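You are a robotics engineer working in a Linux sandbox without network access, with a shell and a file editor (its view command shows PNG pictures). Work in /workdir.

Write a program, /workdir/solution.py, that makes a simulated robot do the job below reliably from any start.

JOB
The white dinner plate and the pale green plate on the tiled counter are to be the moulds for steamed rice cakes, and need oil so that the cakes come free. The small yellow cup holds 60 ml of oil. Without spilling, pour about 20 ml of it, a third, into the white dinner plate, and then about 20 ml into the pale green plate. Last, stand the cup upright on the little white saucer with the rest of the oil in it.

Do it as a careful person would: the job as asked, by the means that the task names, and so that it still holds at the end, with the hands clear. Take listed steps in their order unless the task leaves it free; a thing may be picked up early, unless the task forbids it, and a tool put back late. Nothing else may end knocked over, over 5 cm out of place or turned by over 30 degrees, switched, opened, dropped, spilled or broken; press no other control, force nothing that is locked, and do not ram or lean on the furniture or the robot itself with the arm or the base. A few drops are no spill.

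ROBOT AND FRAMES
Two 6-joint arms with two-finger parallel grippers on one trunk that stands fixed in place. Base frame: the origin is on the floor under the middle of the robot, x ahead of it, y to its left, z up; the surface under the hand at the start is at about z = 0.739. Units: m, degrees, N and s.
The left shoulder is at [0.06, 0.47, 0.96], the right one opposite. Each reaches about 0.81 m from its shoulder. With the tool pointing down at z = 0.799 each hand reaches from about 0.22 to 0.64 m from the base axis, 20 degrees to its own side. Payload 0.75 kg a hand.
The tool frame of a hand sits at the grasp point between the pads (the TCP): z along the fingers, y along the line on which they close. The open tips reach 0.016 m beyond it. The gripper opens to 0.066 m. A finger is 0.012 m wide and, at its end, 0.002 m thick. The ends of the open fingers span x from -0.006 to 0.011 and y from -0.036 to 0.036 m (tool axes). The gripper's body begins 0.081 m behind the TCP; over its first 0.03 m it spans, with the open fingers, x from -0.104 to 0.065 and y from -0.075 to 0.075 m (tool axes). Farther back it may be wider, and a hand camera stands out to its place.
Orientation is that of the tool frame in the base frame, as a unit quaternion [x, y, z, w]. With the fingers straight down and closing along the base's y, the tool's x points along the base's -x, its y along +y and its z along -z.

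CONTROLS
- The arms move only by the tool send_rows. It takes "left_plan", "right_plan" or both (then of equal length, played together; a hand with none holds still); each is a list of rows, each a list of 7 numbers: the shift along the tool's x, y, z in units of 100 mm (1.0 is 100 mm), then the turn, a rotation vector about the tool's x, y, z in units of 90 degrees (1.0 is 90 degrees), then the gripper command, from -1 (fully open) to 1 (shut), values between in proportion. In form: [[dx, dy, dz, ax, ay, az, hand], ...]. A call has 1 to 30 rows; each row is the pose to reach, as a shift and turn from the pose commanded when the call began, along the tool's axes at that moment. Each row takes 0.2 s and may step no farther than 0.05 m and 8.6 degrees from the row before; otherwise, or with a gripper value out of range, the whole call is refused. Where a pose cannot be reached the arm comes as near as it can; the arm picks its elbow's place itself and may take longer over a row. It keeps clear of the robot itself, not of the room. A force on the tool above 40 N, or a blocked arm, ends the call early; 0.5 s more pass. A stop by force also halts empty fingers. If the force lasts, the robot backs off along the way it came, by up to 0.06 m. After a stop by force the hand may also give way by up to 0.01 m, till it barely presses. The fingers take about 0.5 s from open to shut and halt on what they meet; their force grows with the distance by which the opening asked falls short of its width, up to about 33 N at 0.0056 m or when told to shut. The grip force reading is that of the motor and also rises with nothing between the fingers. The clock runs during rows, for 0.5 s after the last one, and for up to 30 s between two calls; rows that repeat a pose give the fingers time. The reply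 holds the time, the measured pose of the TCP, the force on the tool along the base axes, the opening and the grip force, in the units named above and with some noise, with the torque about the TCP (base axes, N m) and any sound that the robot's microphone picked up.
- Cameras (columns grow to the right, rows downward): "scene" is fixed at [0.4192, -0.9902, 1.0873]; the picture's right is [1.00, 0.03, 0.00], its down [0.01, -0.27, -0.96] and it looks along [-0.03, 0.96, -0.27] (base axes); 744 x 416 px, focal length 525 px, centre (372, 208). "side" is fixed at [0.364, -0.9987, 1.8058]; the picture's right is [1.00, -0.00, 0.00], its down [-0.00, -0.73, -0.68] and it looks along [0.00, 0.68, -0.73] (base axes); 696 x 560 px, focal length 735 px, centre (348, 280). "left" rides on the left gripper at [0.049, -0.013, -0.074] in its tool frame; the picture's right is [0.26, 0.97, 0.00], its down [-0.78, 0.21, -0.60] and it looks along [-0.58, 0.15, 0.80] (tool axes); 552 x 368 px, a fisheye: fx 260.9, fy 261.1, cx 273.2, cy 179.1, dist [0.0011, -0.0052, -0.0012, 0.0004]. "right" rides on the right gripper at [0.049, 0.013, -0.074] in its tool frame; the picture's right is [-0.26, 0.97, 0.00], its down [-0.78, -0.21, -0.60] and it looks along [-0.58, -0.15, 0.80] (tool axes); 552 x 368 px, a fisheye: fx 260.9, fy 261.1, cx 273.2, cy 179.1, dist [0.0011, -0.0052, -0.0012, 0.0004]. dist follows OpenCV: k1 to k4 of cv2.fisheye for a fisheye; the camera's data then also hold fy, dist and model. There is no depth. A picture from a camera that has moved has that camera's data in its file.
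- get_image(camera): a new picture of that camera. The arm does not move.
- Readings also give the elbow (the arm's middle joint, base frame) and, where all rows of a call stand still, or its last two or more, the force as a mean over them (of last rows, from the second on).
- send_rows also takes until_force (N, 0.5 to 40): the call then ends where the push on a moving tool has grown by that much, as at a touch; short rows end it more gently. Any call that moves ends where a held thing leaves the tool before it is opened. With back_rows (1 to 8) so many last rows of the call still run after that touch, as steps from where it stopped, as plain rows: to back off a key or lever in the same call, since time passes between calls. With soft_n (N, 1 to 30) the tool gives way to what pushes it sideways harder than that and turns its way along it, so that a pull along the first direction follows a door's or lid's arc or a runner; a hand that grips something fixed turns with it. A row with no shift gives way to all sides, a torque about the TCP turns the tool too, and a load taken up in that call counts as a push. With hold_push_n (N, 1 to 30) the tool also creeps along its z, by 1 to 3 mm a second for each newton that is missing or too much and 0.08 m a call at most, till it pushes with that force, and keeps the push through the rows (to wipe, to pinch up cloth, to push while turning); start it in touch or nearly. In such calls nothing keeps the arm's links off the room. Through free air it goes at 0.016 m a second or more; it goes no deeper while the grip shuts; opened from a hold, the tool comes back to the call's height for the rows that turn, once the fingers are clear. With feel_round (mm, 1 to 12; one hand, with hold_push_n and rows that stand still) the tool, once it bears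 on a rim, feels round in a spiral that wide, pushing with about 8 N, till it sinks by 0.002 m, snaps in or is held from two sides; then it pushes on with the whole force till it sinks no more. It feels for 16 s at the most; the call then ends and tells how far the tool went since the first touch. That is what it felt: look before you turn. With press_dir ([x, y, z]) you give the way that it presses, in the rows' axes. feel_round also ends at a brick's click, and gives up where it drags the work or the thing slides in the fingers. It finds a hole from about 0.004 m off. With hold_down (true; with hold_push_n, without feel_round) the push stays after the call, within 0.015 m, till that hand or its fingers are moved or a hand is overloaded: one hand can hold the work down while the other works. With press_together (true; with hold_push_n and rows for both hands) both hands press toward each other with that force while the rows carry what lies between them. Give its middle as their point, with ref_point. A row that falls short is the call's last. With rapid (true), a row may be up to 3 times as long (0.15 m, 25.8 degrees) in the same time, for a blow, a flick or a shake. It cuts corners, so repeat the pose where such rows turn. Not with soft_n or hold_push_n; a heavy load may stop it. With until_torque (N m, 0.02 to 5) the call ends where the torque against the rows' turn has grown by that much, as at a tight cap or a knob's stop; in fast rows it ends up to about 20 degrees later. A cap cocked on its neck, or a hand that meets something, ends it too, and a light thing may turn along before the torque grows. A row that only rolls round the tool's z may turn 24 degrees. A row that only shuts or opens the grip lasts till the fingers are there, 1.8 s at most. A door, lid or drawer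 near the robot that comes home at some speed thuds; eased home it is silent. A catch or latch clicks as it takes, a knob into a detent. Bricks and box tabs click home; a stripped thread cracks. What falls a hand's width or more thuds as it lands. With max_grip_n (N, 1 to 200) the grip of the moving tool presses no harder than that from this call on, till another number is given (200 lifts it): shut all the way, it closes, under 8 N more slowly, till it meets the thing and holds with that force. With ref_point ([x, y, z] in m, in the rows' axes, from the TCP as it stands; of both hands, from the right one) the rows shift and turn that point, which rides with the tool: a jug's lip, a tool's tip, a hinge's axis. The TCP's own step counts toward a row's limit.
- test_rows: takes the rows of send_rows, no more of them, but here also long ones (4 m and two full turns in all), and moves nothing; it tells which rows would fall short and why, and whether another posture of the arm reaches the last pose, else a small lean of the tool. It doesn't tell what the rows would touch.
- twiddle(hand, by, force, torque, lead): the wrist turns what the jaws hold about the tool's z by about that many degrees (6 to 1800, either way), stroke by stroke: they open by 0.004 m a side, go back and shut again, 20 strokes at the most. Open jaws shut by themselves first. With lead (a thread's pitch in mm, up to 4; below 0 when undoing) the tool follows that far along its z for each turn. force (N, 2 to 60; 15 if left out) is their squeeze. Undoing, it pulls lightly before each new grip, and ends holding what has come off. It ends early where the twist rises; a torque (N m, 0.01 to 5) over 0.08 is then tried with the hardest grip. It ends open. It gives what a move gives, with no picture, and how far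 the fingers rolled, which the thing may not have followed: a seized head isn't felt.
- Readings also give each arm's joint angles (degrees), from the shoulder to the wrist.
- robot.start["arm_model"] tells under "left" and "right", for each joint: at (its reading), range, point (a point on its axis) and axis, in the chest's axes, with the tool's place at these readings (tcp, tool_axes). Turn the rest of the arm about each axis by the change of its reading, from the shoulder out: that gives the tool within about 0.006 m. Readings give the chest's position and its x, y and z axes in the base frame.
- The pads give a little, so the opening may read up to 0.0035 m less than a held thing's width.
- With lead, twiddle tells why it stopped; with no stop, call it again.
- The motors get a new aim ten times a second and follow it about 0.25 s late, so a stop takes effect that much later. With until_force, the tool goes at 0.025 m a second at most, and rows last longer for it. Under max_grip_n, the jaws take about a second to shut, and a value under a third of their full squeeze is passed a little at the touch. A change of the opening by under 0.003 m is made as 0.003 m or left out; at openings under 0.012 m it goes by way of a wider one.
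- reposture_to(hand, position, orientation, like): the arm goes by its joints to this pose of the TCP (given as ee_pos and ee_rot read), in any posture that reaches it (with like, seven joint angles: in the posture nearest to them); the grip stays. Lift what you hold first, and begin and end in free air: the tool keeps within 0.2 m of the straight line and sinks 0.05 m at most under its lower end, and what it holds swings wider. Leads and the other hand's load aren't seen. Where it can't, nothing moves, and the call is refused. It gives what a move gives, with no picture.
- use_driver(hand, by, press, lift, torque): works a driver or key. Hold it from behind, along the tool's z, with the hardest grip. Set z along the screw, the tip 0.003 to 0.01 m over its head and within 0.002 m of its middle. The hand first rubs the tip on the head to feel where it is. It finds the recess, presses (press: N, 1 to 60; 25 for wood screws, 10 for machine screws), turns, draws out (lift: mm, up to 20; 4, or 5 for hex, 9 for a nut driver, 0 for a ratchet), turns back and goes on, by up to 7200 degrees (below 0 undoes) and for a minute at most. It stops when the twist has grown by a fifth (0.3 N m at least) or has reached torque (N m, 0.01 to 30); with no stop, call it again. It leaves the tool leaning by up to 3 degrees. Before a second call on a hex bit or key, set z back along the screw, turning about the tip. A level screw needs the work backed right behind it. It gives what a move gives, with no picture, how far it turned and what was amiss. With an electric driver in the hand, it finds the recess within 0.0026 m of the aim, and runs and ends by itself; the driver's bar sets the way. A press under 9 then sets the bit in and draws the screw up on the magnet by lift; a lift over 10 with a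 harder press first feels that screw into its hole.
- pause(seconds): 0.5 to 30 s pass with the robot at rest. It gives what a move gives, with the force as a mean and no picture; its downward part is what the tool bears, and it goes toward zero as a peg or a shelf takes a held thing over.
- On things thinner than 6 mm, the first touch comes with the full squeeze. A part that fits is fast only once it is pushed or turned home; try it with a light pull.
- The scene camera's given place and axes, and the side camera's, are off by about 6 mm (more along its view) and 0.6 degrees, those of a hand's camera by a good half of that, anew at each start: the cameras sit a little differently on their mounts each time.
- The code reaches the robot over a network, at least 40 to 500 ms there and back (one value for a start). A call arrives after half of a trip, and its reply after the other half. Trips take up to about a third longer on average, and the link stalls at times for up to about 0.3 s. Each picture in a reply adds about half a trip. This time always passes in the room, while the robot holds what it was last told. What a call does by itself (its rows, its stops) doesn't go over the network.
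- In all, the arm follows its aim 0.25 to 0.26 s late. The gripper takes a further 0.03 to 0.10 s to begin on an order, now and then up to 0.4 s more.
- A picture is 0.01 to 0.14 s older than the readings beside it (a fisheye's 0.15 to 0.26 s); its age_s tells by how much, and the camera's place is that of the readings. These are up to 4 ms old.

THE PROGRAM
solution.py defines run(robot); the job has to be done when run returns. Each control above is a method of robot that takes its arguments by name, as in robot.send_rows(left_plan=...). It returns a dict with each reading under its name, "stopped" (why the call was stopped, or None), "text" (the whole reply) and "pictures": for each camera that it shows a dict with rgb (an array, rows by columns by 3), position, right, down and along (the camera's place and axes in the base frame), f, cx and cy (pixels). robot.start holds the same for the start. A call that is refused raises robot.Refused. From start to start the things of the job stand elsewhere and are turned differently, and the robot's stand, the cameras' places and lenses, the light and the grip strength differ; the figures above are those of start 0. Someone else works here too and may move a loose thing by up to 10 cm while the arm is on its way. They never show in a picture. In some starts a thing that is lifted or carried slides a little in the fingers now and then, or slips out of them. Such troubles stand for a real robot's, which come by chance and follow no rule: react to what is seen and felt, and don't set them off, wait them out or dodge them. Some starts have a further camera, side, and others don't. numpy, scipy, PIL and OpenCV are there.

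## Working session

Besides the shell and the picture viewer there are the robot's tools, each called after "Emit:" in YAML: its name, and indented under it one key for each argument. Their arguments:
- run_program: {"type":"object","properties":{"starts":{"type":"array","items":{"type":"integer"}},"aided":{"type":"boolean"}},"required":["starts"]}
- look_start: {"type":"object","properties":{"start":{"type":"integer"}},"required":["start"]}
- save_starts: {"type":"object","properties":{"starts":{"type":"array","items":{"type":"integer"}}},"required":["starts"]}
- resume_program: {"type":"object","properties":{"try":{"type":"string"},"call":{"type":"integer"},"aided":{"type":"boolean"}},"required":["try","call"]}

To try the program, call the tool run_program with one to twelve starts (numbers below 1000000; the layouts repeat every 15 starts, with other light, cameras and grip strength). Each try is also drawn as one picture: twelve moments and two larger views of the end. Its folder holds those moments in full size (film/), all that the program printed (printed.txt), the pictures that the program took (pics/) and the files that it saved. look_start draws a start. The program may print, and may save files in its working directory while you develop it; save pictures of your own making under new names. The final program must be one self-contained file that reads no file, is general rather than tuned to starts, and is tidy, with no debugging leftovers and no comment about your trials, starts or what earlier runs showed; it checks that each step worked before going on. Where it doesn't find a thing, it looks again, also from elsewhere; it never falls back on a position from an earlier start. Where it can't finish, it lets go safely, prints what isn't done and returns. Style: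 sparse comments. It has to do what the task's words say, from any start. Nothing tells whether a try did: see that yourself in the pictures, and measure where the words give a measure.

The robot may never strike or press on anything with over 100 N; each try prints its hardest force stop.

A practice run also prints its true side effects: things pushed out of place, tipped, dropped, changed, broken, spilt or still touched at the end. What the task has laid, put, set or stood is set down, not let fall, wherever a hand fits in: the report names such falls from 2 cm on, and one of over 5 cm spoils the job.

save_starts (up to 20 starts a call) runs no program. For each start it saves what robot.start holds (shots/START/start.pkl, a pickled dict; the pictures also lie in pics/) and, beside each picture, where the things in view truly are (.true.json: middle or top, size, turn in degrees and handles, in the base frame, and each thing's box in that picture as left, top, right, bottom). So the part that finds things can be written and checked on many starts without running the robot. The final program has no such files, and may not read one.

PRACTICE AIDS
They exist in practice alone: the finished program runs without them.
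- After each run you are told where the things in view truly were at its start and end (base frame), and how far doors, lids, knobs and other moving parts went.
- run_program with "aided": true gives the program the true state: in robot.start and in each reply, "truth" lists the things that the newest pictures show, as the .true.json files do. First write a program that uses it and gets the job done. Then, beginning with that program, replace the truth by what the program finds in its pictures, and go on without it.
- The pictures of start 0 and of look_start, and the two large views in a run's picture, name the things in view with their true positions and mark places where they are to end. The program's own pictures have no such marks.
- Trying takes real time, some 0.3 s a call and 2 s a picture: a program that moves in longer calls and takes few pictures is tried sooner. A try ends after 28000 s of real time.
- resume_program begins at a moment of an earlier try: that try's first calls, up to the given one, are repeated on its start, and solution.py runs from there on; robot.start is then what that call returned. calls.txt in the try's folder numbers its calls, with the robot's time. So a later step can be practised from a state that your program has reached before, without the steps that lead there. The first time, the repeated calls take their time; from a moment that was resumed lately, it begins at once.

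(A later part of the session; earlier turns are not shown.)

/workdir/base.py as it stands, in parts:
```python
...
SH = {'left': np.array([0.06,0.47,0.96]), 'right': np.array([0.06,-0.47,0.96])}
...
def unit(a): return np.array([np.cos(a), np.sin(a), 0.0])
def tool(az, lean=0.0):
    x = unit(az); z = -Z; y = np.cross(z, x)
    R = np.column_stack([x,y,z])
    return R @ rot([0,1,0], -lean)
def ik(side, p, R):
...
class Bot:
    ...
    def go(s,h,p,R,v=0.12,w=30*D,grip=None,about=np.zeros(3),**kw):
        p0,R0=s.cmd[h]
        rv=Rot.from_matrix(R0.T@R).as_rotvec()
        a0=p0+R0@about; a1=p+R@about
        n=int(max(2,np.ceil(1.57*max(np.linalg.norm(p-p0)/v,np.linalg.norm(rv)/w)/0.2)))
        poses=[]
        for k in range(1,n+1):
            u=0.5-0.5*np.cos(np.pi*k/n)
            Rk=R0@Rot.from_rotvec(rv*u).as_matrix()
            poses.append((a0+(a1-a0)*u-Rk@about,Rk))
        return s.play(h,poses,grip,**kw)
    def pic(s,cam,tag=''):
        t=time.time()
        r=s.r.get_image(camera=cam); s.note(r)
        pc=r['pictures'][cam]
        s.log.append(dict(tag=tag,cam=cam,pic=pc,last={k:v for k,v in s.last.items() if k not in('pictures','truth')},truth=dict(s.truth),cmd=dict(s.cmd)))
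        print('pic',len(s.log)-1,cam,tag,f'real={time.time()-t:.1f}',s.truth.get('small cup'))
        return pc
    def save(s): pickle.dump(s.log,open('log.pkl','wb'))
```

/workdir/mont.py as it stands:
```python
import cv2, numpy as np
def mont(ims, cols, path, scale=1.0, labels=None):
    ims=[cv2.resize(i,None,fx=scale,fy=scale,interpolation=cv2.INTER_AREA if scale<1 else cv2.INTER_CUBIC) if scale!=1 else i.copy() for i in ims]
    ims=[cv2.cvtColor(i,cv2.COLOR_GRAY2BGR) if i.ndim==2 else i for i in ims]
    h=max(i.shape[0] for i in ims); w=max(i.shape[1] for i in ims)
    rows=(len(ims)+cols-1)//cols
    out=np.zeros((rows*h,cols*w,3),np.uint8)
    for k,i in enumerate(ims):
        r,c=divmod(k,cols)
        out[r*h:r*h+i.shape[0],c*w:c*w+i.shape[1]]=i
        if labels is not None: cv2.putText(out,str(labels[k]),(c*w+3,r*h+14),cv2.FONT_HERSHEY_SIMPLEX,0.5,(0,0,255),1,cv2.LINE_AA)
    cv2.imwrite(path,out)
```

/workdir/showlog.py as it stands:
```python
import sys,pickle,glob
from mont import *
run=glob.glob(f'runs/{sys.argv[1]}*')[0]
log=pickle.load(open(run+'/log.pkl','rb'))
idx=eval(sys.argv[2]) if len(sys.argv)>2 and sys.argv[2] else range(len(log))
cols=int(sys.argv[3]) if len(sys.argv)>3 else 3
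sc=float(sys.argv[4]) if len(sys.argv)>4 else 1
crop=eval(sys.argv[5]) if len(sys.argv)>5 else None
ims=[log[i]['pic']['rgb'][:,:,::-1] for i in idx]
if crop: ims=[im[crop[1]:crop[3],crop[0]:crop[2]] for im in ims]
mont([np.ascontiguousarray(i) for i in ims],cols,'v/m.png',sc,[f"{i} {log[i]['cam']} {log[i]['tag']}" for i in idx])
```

View /workdir/v/m.png

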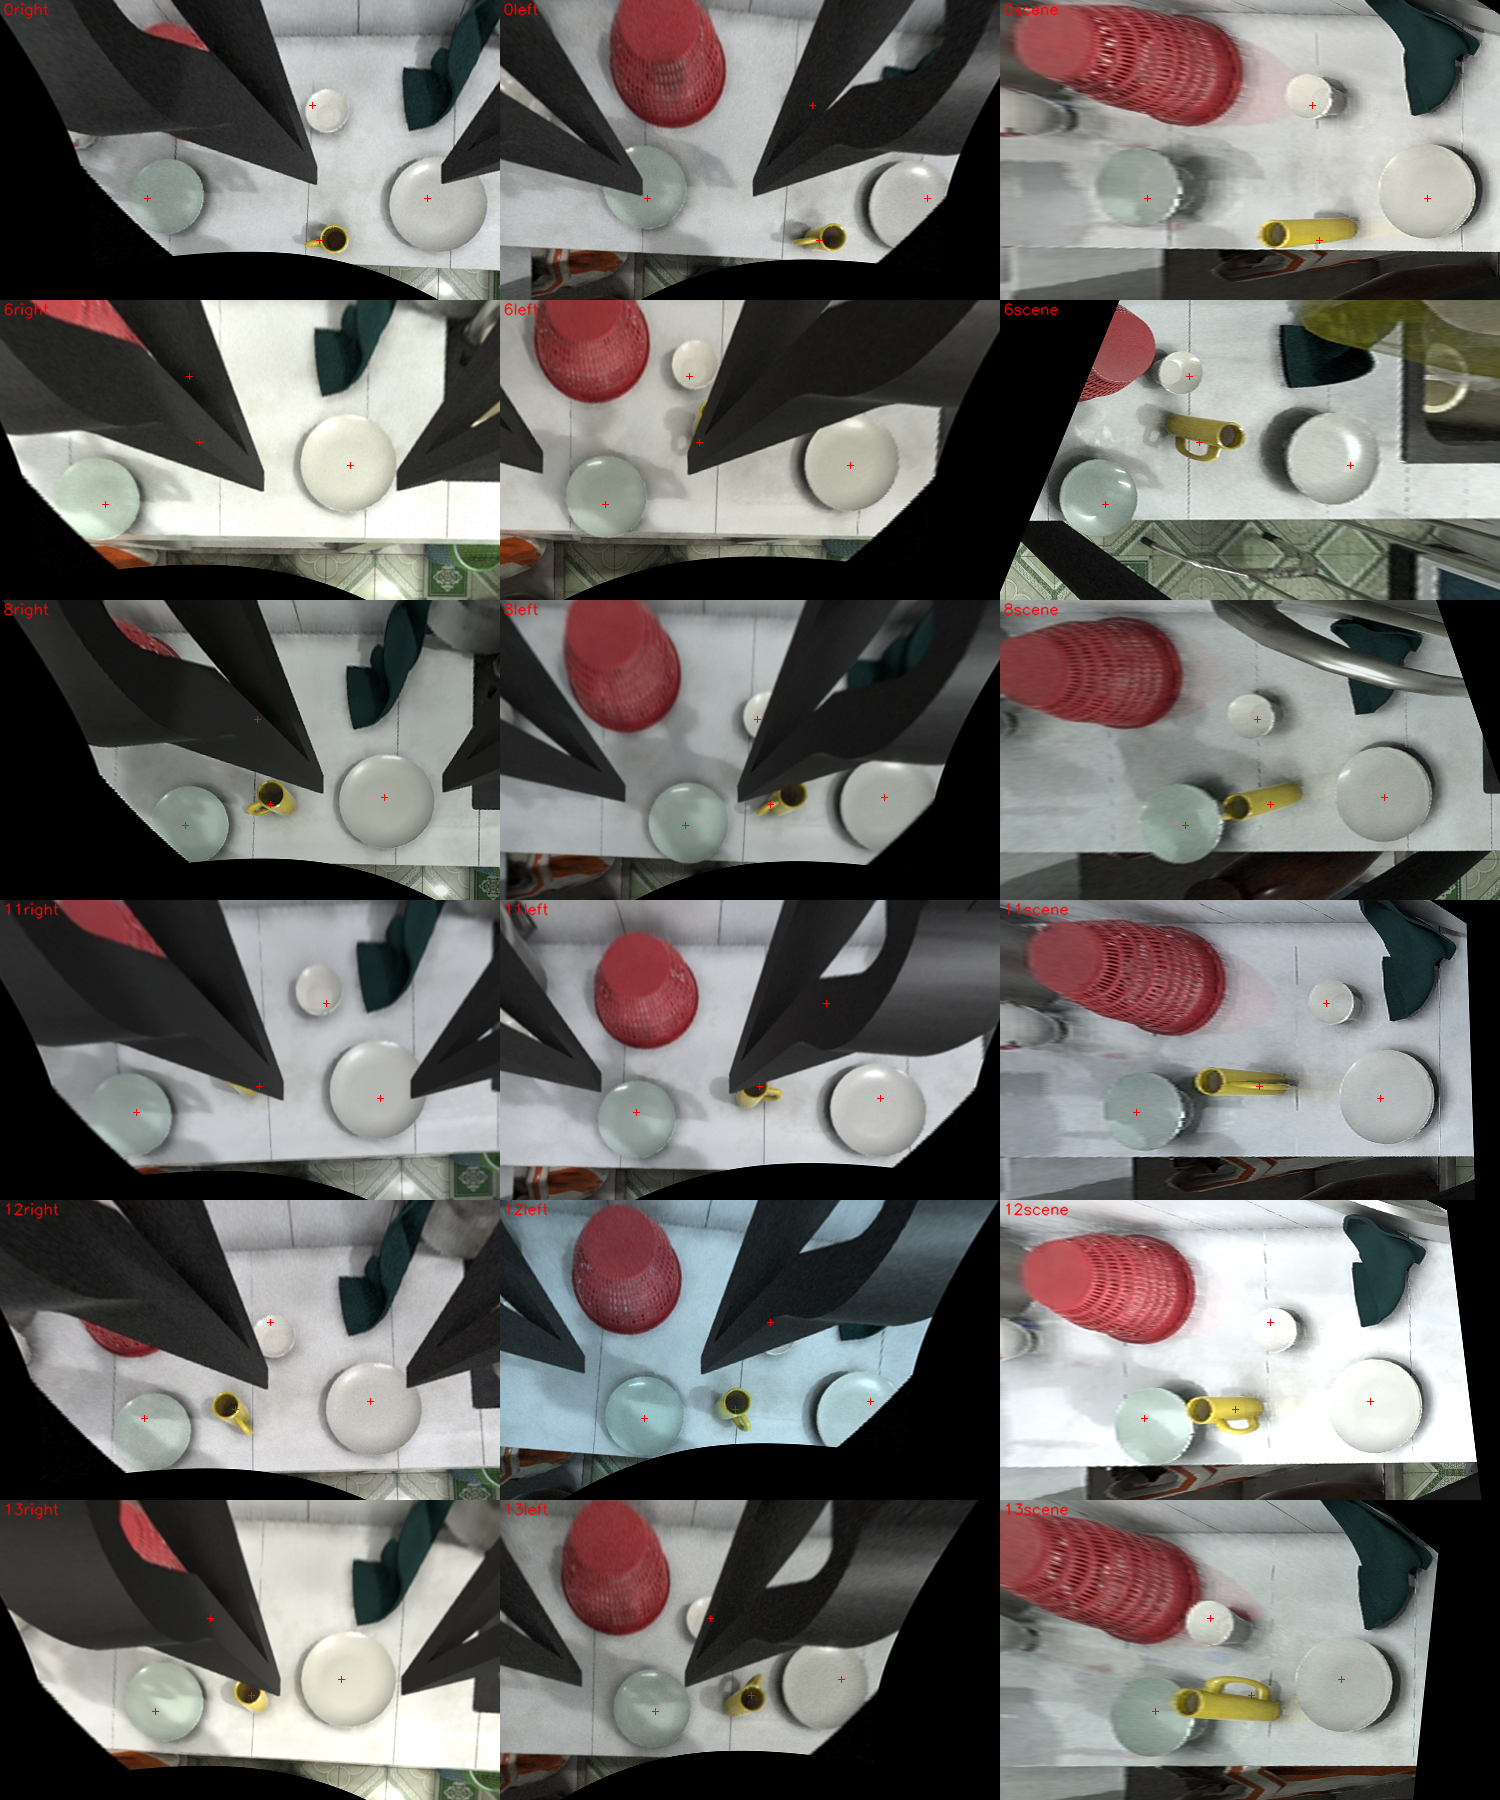

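```bash
cd /workdir; cat > exp2.py <<'E'
def run(robot):
    b=Bot(robot)
    import builtins, io, contextlib
    try:
        with open('moves.txt','w') as f, contextlib.redirect_stdout(f): body(b,robot)
    finally: b.save()
def body(b,robot):
    rng=np.random.default_rng(1)
    for h,o,sg in (('right','left',-1),('left','right',1)):
        b.go(o,np.array([0.30,-sg*0.40,1.08]),tool(np.pi),v=0.3,w=60*D)
        pl=np.array(b.truth['dinner plate' if h=='right' else 'cake plate']['centre'])
        cup=np.array(b.truth['small cup']['centre']); sau=np.array(b.truth['dipping saucer']['centre'])
        rad=lambda p: np.arctan2(*(SH[h]-p)[1::-1])
        mid=np.array([0.37,0.0,0.75])
        P=[(np.array([0.40,sg*0.13,1.02]),np.pi,-15),(np.array([0.46,sg*0.10,1.0]),np.pi,0)]
        for da,ln,z in ((0,0,0.2),(70,5,0.16),(-70,5,0.16),(-90,-35,0.17),(90,-35,0.17),(0,-25,0.17),(0,25,0.15)):
            P.append((pl+Z*z,rad(pl)+da*D,ln))
        for da,ln,z in ((0,10,0.2),(40,10,0.16),(-40,10,0.16),(100*sg,0,0.18)):
            P.append((mid+Z*z+np.array([0,sg*0.03,0]),rad(mid)+da*D,ln))
        P.append((sau+Z*0.14+unit(rad(sau))*0.08,rad(sau),25))
        for p,az,ln in P:
            R=tool(az,ln*D); q=ik(h,p,R)
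            if q[0]>0.6 or q[5]>122 or abs(q[6])>170: continue
            # turn by way of the neutral roll
            q0=ik(h,*b.cmd[h])
            if abs(q[6]-q0[6])>150: b.go(h,(p+b.cmd[h][0])/2,tool(rad(p)),v=0.3,w=60*D)
            b.go(h,p,R,v=0.3,w=60*D); b.pic(h,f'{az/D:.0f} {ln}')
        b.go(h,np.array([0.30,sg*0.40,1.08]),tool(np.pi),v=0.3,w=60*D)
    b.pic('scene')
E
sed -i 's/n=int(max(2,np.ceil(1.57\*max(np.linalg.norm(p-p0)\/v,np.linalg.norm(rv)\/w)\/0.2)))/n=int(max(2,np.ceil(1.57*max(np.linalg.norm(p-p0)\/min(v,0.24),np.linalg.norm(rv)\/min(w,42*D))\/0.2)))/' base.py; cat base.py exp2.py > solution.py
```

```text
(no output)
```

Emit:
run_program:
  starts: [1,8,12]
  aided: true

```text
start 1: the program ran to its end; ended at 111 s after 63 calls; force stops 0; side effects: none; picture: runs/005_start1/film.png
truly, at the start (base frame, m): small cup middle [0.367, -0.011, 0.767], turned 139.0 degrees; dinner plate middle [0.442, -0.218, 0.749], turned 14.0 degrees; cake plate middle [0.423, 0.245, 0.75], turned -64.0 degrees; dipping saucer middle [0.507, 0.002, 0.75], turned -48.0 degrees; plastic colander middle [0.666, 0.27, 0.774], turned -90.0 degrees; bag of garlic middle [0.689, 0.372, 1.16], turned -90.0 degrees; dish rag middle [0.692, -0.272, 0.763], its own corners [[0.717, -0.183, 0.742], [0.711, -0.319, 0.742], [0.731, -0.332, 0.844], [0.581, -0.2, 0.743]], 43% lying open; steel dipper middle [0.752, -0.088, 1.262], turned 0.0 degrees; hand towel middle [0.766, 0.185, 1.158], its own corners [[0.751, 0.249, 1.059], [0.764, 0.117, 1.107], [0.775, 0.128, 1.069], [0.785, 0.245, 1.107]], 17% lying open; hand towel middle [0.762, -0.181, 1.187], its own corners [[0.739, -0.135, 1.139], [0.756, -0.246, 1.051], [0.766, -0.178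, 1.367], [0.782, -0.136, 1.13]], 19% lying open
truly, at the end (base frame, m): small cup middle [0.367, -0.011, 0.767], turned 139.0 degrees; dinner plate middle [0.442, -0.218, 0.749], turned 14.0 degrees; cake plate middle [0.423, 0.245, 0.75], turned -64.0 degrees; dipping saucer middle [0.507, 0.002, 0.75], turned -48.0 degrees; bag of garlic middle [0.689, 0.372, 1.16], turned -90.0 degrees; seasoning tub middle [0.62, 0.495, 1.331], turned -90.0 degrees; kitchen tap spout middle [0.686, -0.56, 0.976], turned to 0.0 degrees (shut -45.0, open 25.0); rice bowl middle [0.562, 0.525, 0.765], turned -60.0 degrees; tub lid middle [0.62, 0.495, 1.371], turned -90.0 degrees
truly, parts that move: kitchen tap lever turns from 0 (shut) to 50 (open) degrees: 0 at the start, 0 to 0 on the way, 0 at the end; kitchen tap spout turns from -45 (shut) to 25 (open) degrees: 0 at the start, 0 to 0 on the way, 0 at the end

start 8: the program ran to its end; ended at 107 s after 63 calls; force stops 0; side effects: none; picture: runs/005_start8/film.png
truly, at the start (base frame, m): small cup middle [0.409, -0.042, 0.767], turned 118.0 degrees; dinner plate middle [0.423, -0.271, 0.749], turned 59.0 degrees; cake plate middle [0.367, 0.127, 0.75], turned 82.0 degrees; dipping saucer middle [0.58, -0.016, 0.75], turned -153.0 degrees; plastic colander middle [0.666, 0.27, 0.774], turned -90.0 degrees; dish rag middle [0.692, -0.272, 0.763], its own corners [[0.717, -0.183, 0.742], [0.711, -0.319, 0.742], [0.731, -0.332, 0.844], [0.581, -0.2, 0.743]], 43% lying open
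truly, at the end (base frame, m): small cup middle [0.409, -0.042, 0.767], turned 118.0 degrees; dinner plate middle [0.423, -0.271, 0.749], turned 59.0 degrees; cake plate middle [0.367, 0.127, 0.75], turned 82.0 degrees; dipping saucer middle [0.58, -0.016, 0.75], turned -153.0 degrees; kitchen tap spout middle [0.686, -0.56, 0.976], turned to 0.0 degrees (shut -45.0, open 25.0); dish rag middle [0.692, -0.272, 0.763], its own corners [[0.717, -0.183, 0.742], [0.711, -0.319, 0.742], [0.731, -0.332, 0.844], [0.581, -0.2, 0.743]], 43% lying open; bag of garlic middle [0.689, 0.372, 1.16], turned -90.0 degrees; kitchen tap lever middle [0.679, -0.527, 0.788], turned to 0.0 degrees (shut 0.0, open 50.0); seasoning tub middle [0.62, 0.495, 1.331], turned -90.0 degrees; round serving tray middle [0.77, -0.477, 0.99], turned -90.0 degrees; rice bowl middle [0.562, 0.525, 0.765], turned -60.0 degrees; hand towel middle [0.762, -0.181, 1.187], its own corners [[0.739, -0.135, 1.139], [0.756, -0.246, 1.051], [0.766, -0.178, 1.367], [0.782, -0.136, 1.13]], 19% lying open; tub lid middle [0.62, 0.495, 1.371], turned -90.0 degrees
truly, parts that move: kitchen tap spout turns from -45 (shut) to 25 (open) degrees: 0 at the start, 0 to 0 on the way, 0 at the end; kitchen tap lever turns from 0 (shut) to 50 (open) degrees: 0 at the start, 0 to 0 on the way, 0 at the end

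start 12: the program ran to its end; ended at 118 s after 63 calls; force stops 0; side effects: none; picture: runs/005_start12/film.png
truly, at the start (base frame, m): small cup middle [0.4, 0.028, 0.767], turned -143.0 degrees; dinner plate middle [0.416, -0.242, 0.749], turned 159.0 degrees; cake plate middle [0.381, 0.209, 0.75], turned -4.0 degrees; dipping saucer middle [0.573, -0.042, 0.75], turned -2.0 degrees; bag of garlic middle [0.689, 0.372, 1.16], turned -90.0 degrees; plastic colander middle [0.666, 0.27, 0.774], turned -90.0 degrees; hand towel middle [0.766, 0.185, 1.158], its own corners [[0.751, 0.249, 1.059], [0.764, 0.117, 1.107], [0.775, 0.128, 1.069], [0.785, 0.245, 1.107]], 17% lying open; steel dipper middle [0.752, -0.088, 1.262], turned 0.0 degrees
truly, at the end (base frame, m): small cup middle [0.4, 0.028, 0.767], turned -143.0 degrees; dinner plate middle [0.416, -0.242, 0.749], turned 159.0 degrees; cake plate middle [0.381, 0.209, 0.75], turned -4.0 degrees; dipping saucer middle [0.573, -0.042, 0.75], turned -2.0 degrees; dish rag middle [0.692, -0.272, 0.763], its own corners [[0.717, -0.183, 0.742], [0.711, -0.319, 0.742], [0.731, -0.332, 0.844], [0.581, -0.2, 0.743]], 43% lying open; bag of garlic middle [0.689, 0.372, 1.16], turned -90.0 degrees; kitchen tap spout middle [0.686, -0.56, 0.976], turned to 0.0 degrees (shut -45.0, open 25.0); kitchen tap lever middle [0.679, -0.527, 0.788], turned to 0.0 degrees (shut 0.0, open 50.0); rice bowl middle [0.562, 0.525, 0.765], turned -60.0 degrees; round serving tray middle [0.77, -0.477, 0.99], turned -90.0 degrees
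truly, parts that move: kitchen tap lever turns from 0 (shut) to 50 (open) degrees: 0 at the start, 0 to 0 on the way, 0 at the end; kitchen tap spout turns from -45 (shut) to 25 (open) degrees: 0 at the start, 0 to 0 on the way, 0 at the end
```

```bash
cd /workdir; python3 showlog.py 005_start12 "range(0,28)" 6 0.55
```

```text
(no output)
```

View /workdir/v/m.png

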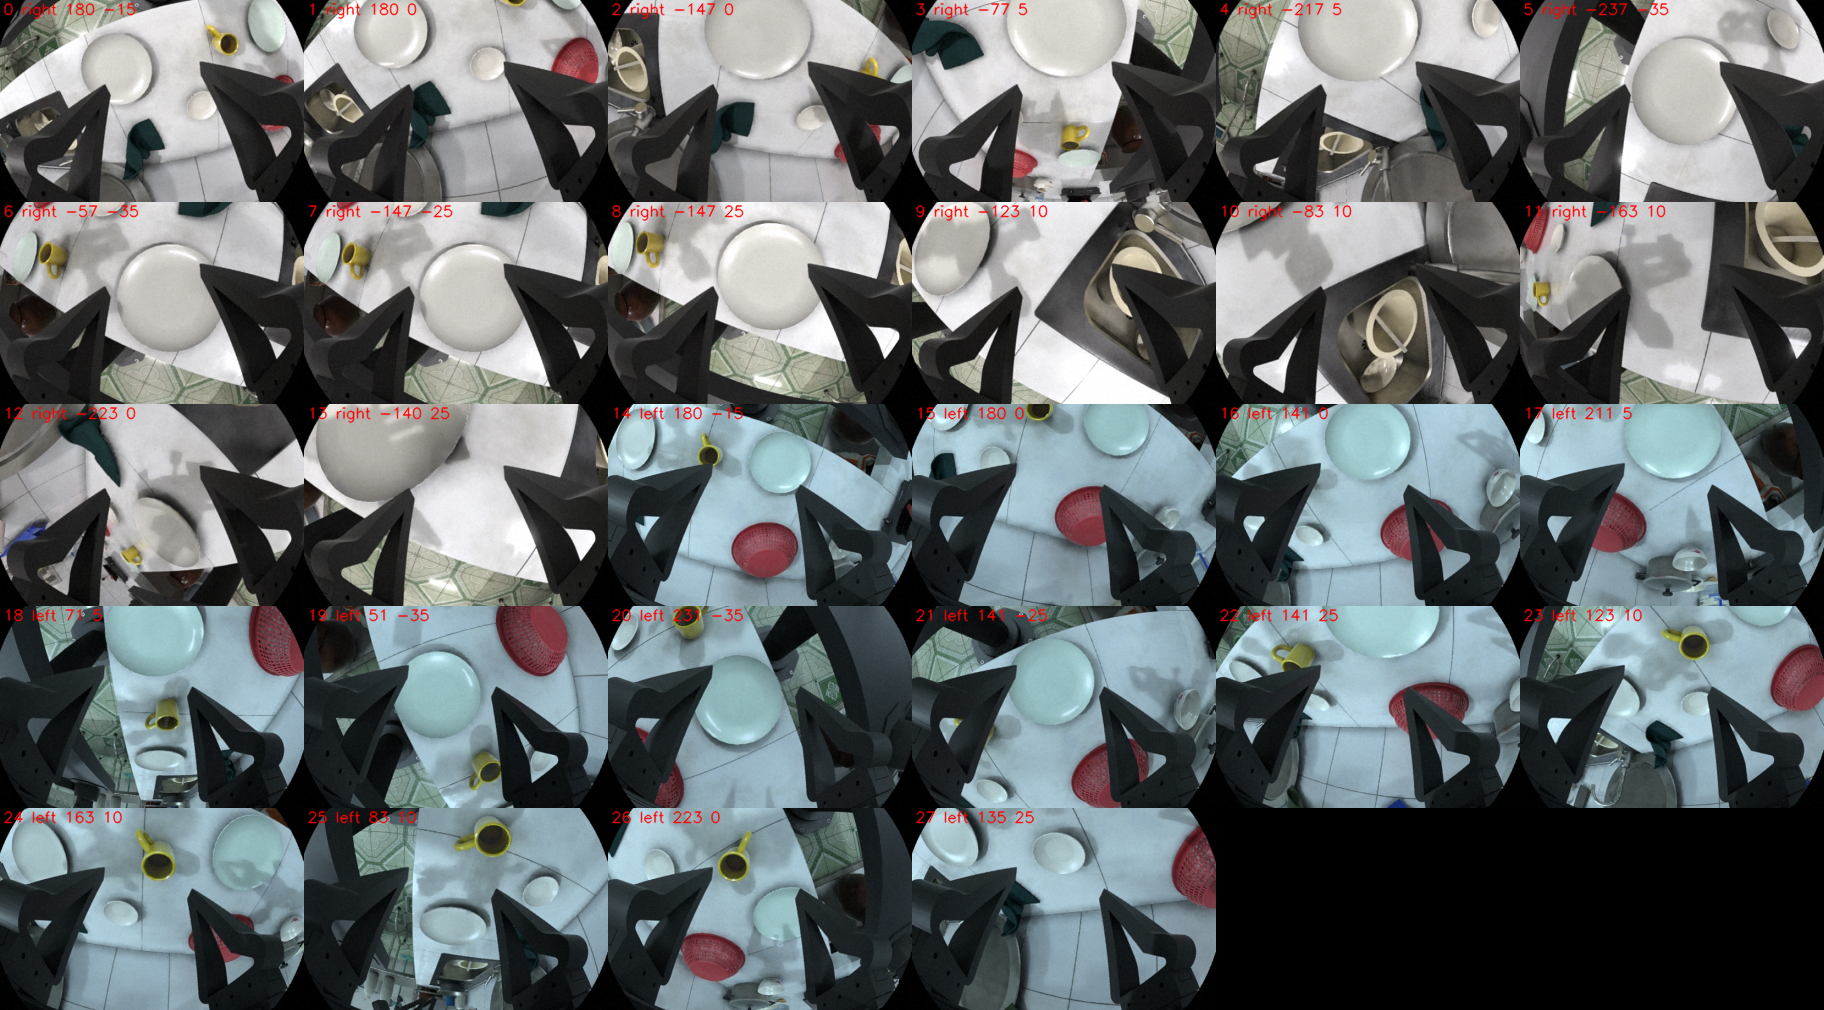

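```bash
cd /workdir; grep "^move right" runs/005_start12/moves.txt | sed -n '5,10p' | cut -c1-520; grep -c "short\|stopp" runs/005_*/moves.txt; grep -h "short\|stopp" runs/005_start1/moves.txt runs/005_start8/moves.txt | cut -c1-460 | head -5
```

```text
move right n=27 real=13.5 err mm [-0.7  0.2  2.3] deg [0.5 0.  0.3] q [34.8, 16.3, 0.0, 97.5, -4.8, 64.5, 73.8] w 0.066 0.0 F [-8.6, -6.7, -1.1] {'t': 18.9}
move right n=9 real=6.2 err mm [-0.4  1.2  3.7] deg [ 0.3 -0.4 -0.1] q [17.6, 21.7, 0.0, 94.1, 34.9, 76.8, 62.9] w 0.066 0.0 F [-9.1, -1.8, 0.6] {'t': 22.0}
move right n=30 real=9.5 err mm [ 1.7 -1.7 -6.6] deg [ 0.3  0.9 85.3] q [31.7, 2.2, 0.0, 124.6, 4.4, 19.1, 173.9] w 0.066 0.1 F [13.7, 4.6, -2.4] {'t': 26.9, 'right hand out of reach, approached as far as the arm can': 'row 18 (row 18: joint 6 at its end (1 is at the shoulder); short by 0.002 m and 9.0 degrees)'}
move right n=4 real=2.8 err mm [ 1.9 -1.8 -6.2] deg [ 1.   0.5 90.6] q [31.5, 2.2, 0.0, 124.7, 5.3, 19.0, 174.0] w 0.066 0.0 F [11.4, 7.5, -2.4] {'t': 28.1, 'right hand out of reach, approached as far as the arm can': 'row 2 (row 2: joint 6 at its end (1 is at the shoulder); short by 0.002 m and 4.0 degrees)'}
move right n=17 real=2.4 err mm [ 2.4 -3.4 -6.8] deg [  11.6    9.  -178.9] q [31.3, 2.1, 0.0, 124.8, 5.2, 18.8, 173.9] w 0.066 0.1 F [13.7, 6.9, -1.9] {'t': 29.9, 'right hand out of reach, approached as far as the arm can': 'row 3 (row 3: joint 6 at its end (1 is at the shoulder); short by 0.002 m and 6.0 degrees)'}
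move right n=10 real=3.6 err mm [ 3.8 -6.1 16.8] deg [-58.4 -41.3 164. ] q [30.2, 5.7, 0.0, 114.7, 5.0, 37.6, 174.8] w 0.066 0.1 F [-12.2, -6.2, -2.2] {'t': 31.9, 'right hand out of reach, approached as far as the arm can': 'row 4 (row 4: joint 6 at its end (1 is at the shoulder); short by 0.003 m and 4.0 degrees)'}
runs/005_start1/moves.txt:0
runs/005_start12/moves.txt:5
runs/005_start8/moves.txt:5
move right n=30 real=8.7 err mm [ 1.1 -1.5 -6.5] deg [ 0.8  1.1 84.3] q [27.9, 0.7, 0.0, 126.4, 3.4, 19.0, 176.1] w 0.066 0.0 F [11.7, 4.6, -2.6] {'t': 24.8, 'right hand out of reach, approached as far as the arm can': 'row 18 (row 18: joint 6 at its end (1 is at the shoulder); short by 0.002 m and 9.0 degrees)'}
move right n=4 real=2.4 err mm [ 1.3 -2.  -6.3] deg [ 1.6  0.7 89.9] q [27.6, 0.7, 0.0, 126.4, 5.0, 18.9, 175.1] w 0.066 0.1 F [10.3, 6.7, -2.3] {'t': 25.8, 'right hand out of reach, approached as far as the arm can': 'row 2 (row 2: joint 6 at its end (1 is at the shoulder); short by 0.002 m and 4.0 degrees)'}
move right n=17 real=2.0 err mm [ 2.5 -4.1 -6.7] deg [-11.5  -9.5 178.2] q [27.2, 0.7, 0.0, 126.7, 6.1, 18.4, 174.9] w 0.066 0.0 F [10.9, 6.8, -1.3] {'t': 27.2, 'right hand out of reach, approached as far as the arm can': 'row 3 (row 3: joint 6 at its end (1 is at the shoulder); short by 0.002 m and 6.0 degrees)'}
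move right n=10 real=2.7 err mm [ 3.  -6.6 15.8] deg [-60.4 -37.  164. ] q [26.2, 4.4, 0.0, 116.5, 5.1, 37.6, 175.0] w 0.066 0.0 F [-10.7, -5.0, -2.0] {'t': 28.8, 'right hand out of reach, approached as far as the arm can': 'row 4 (row 4: joint 6 at its end (1 is at the shoulder); short by 0.002 m and 4.0 degrees)'}
move right n=15 real=4.1 err mm [ 88.   71.  -89.2] deg [  45.3   20.8 -157.5] q [19.0, -17.6, 0.0, 129.0, 13.1, 35.3, 175.1] w 0.066 0.0 F [1.9, -1.4, -8.8] {'t': 48.3, 'right hand out of reach, approached as far as the arm can': 'row 9 (row 9: joint 6 at its end (1 is at the shoulder); short by 0.03 m and 3.0 degrees)'}
```

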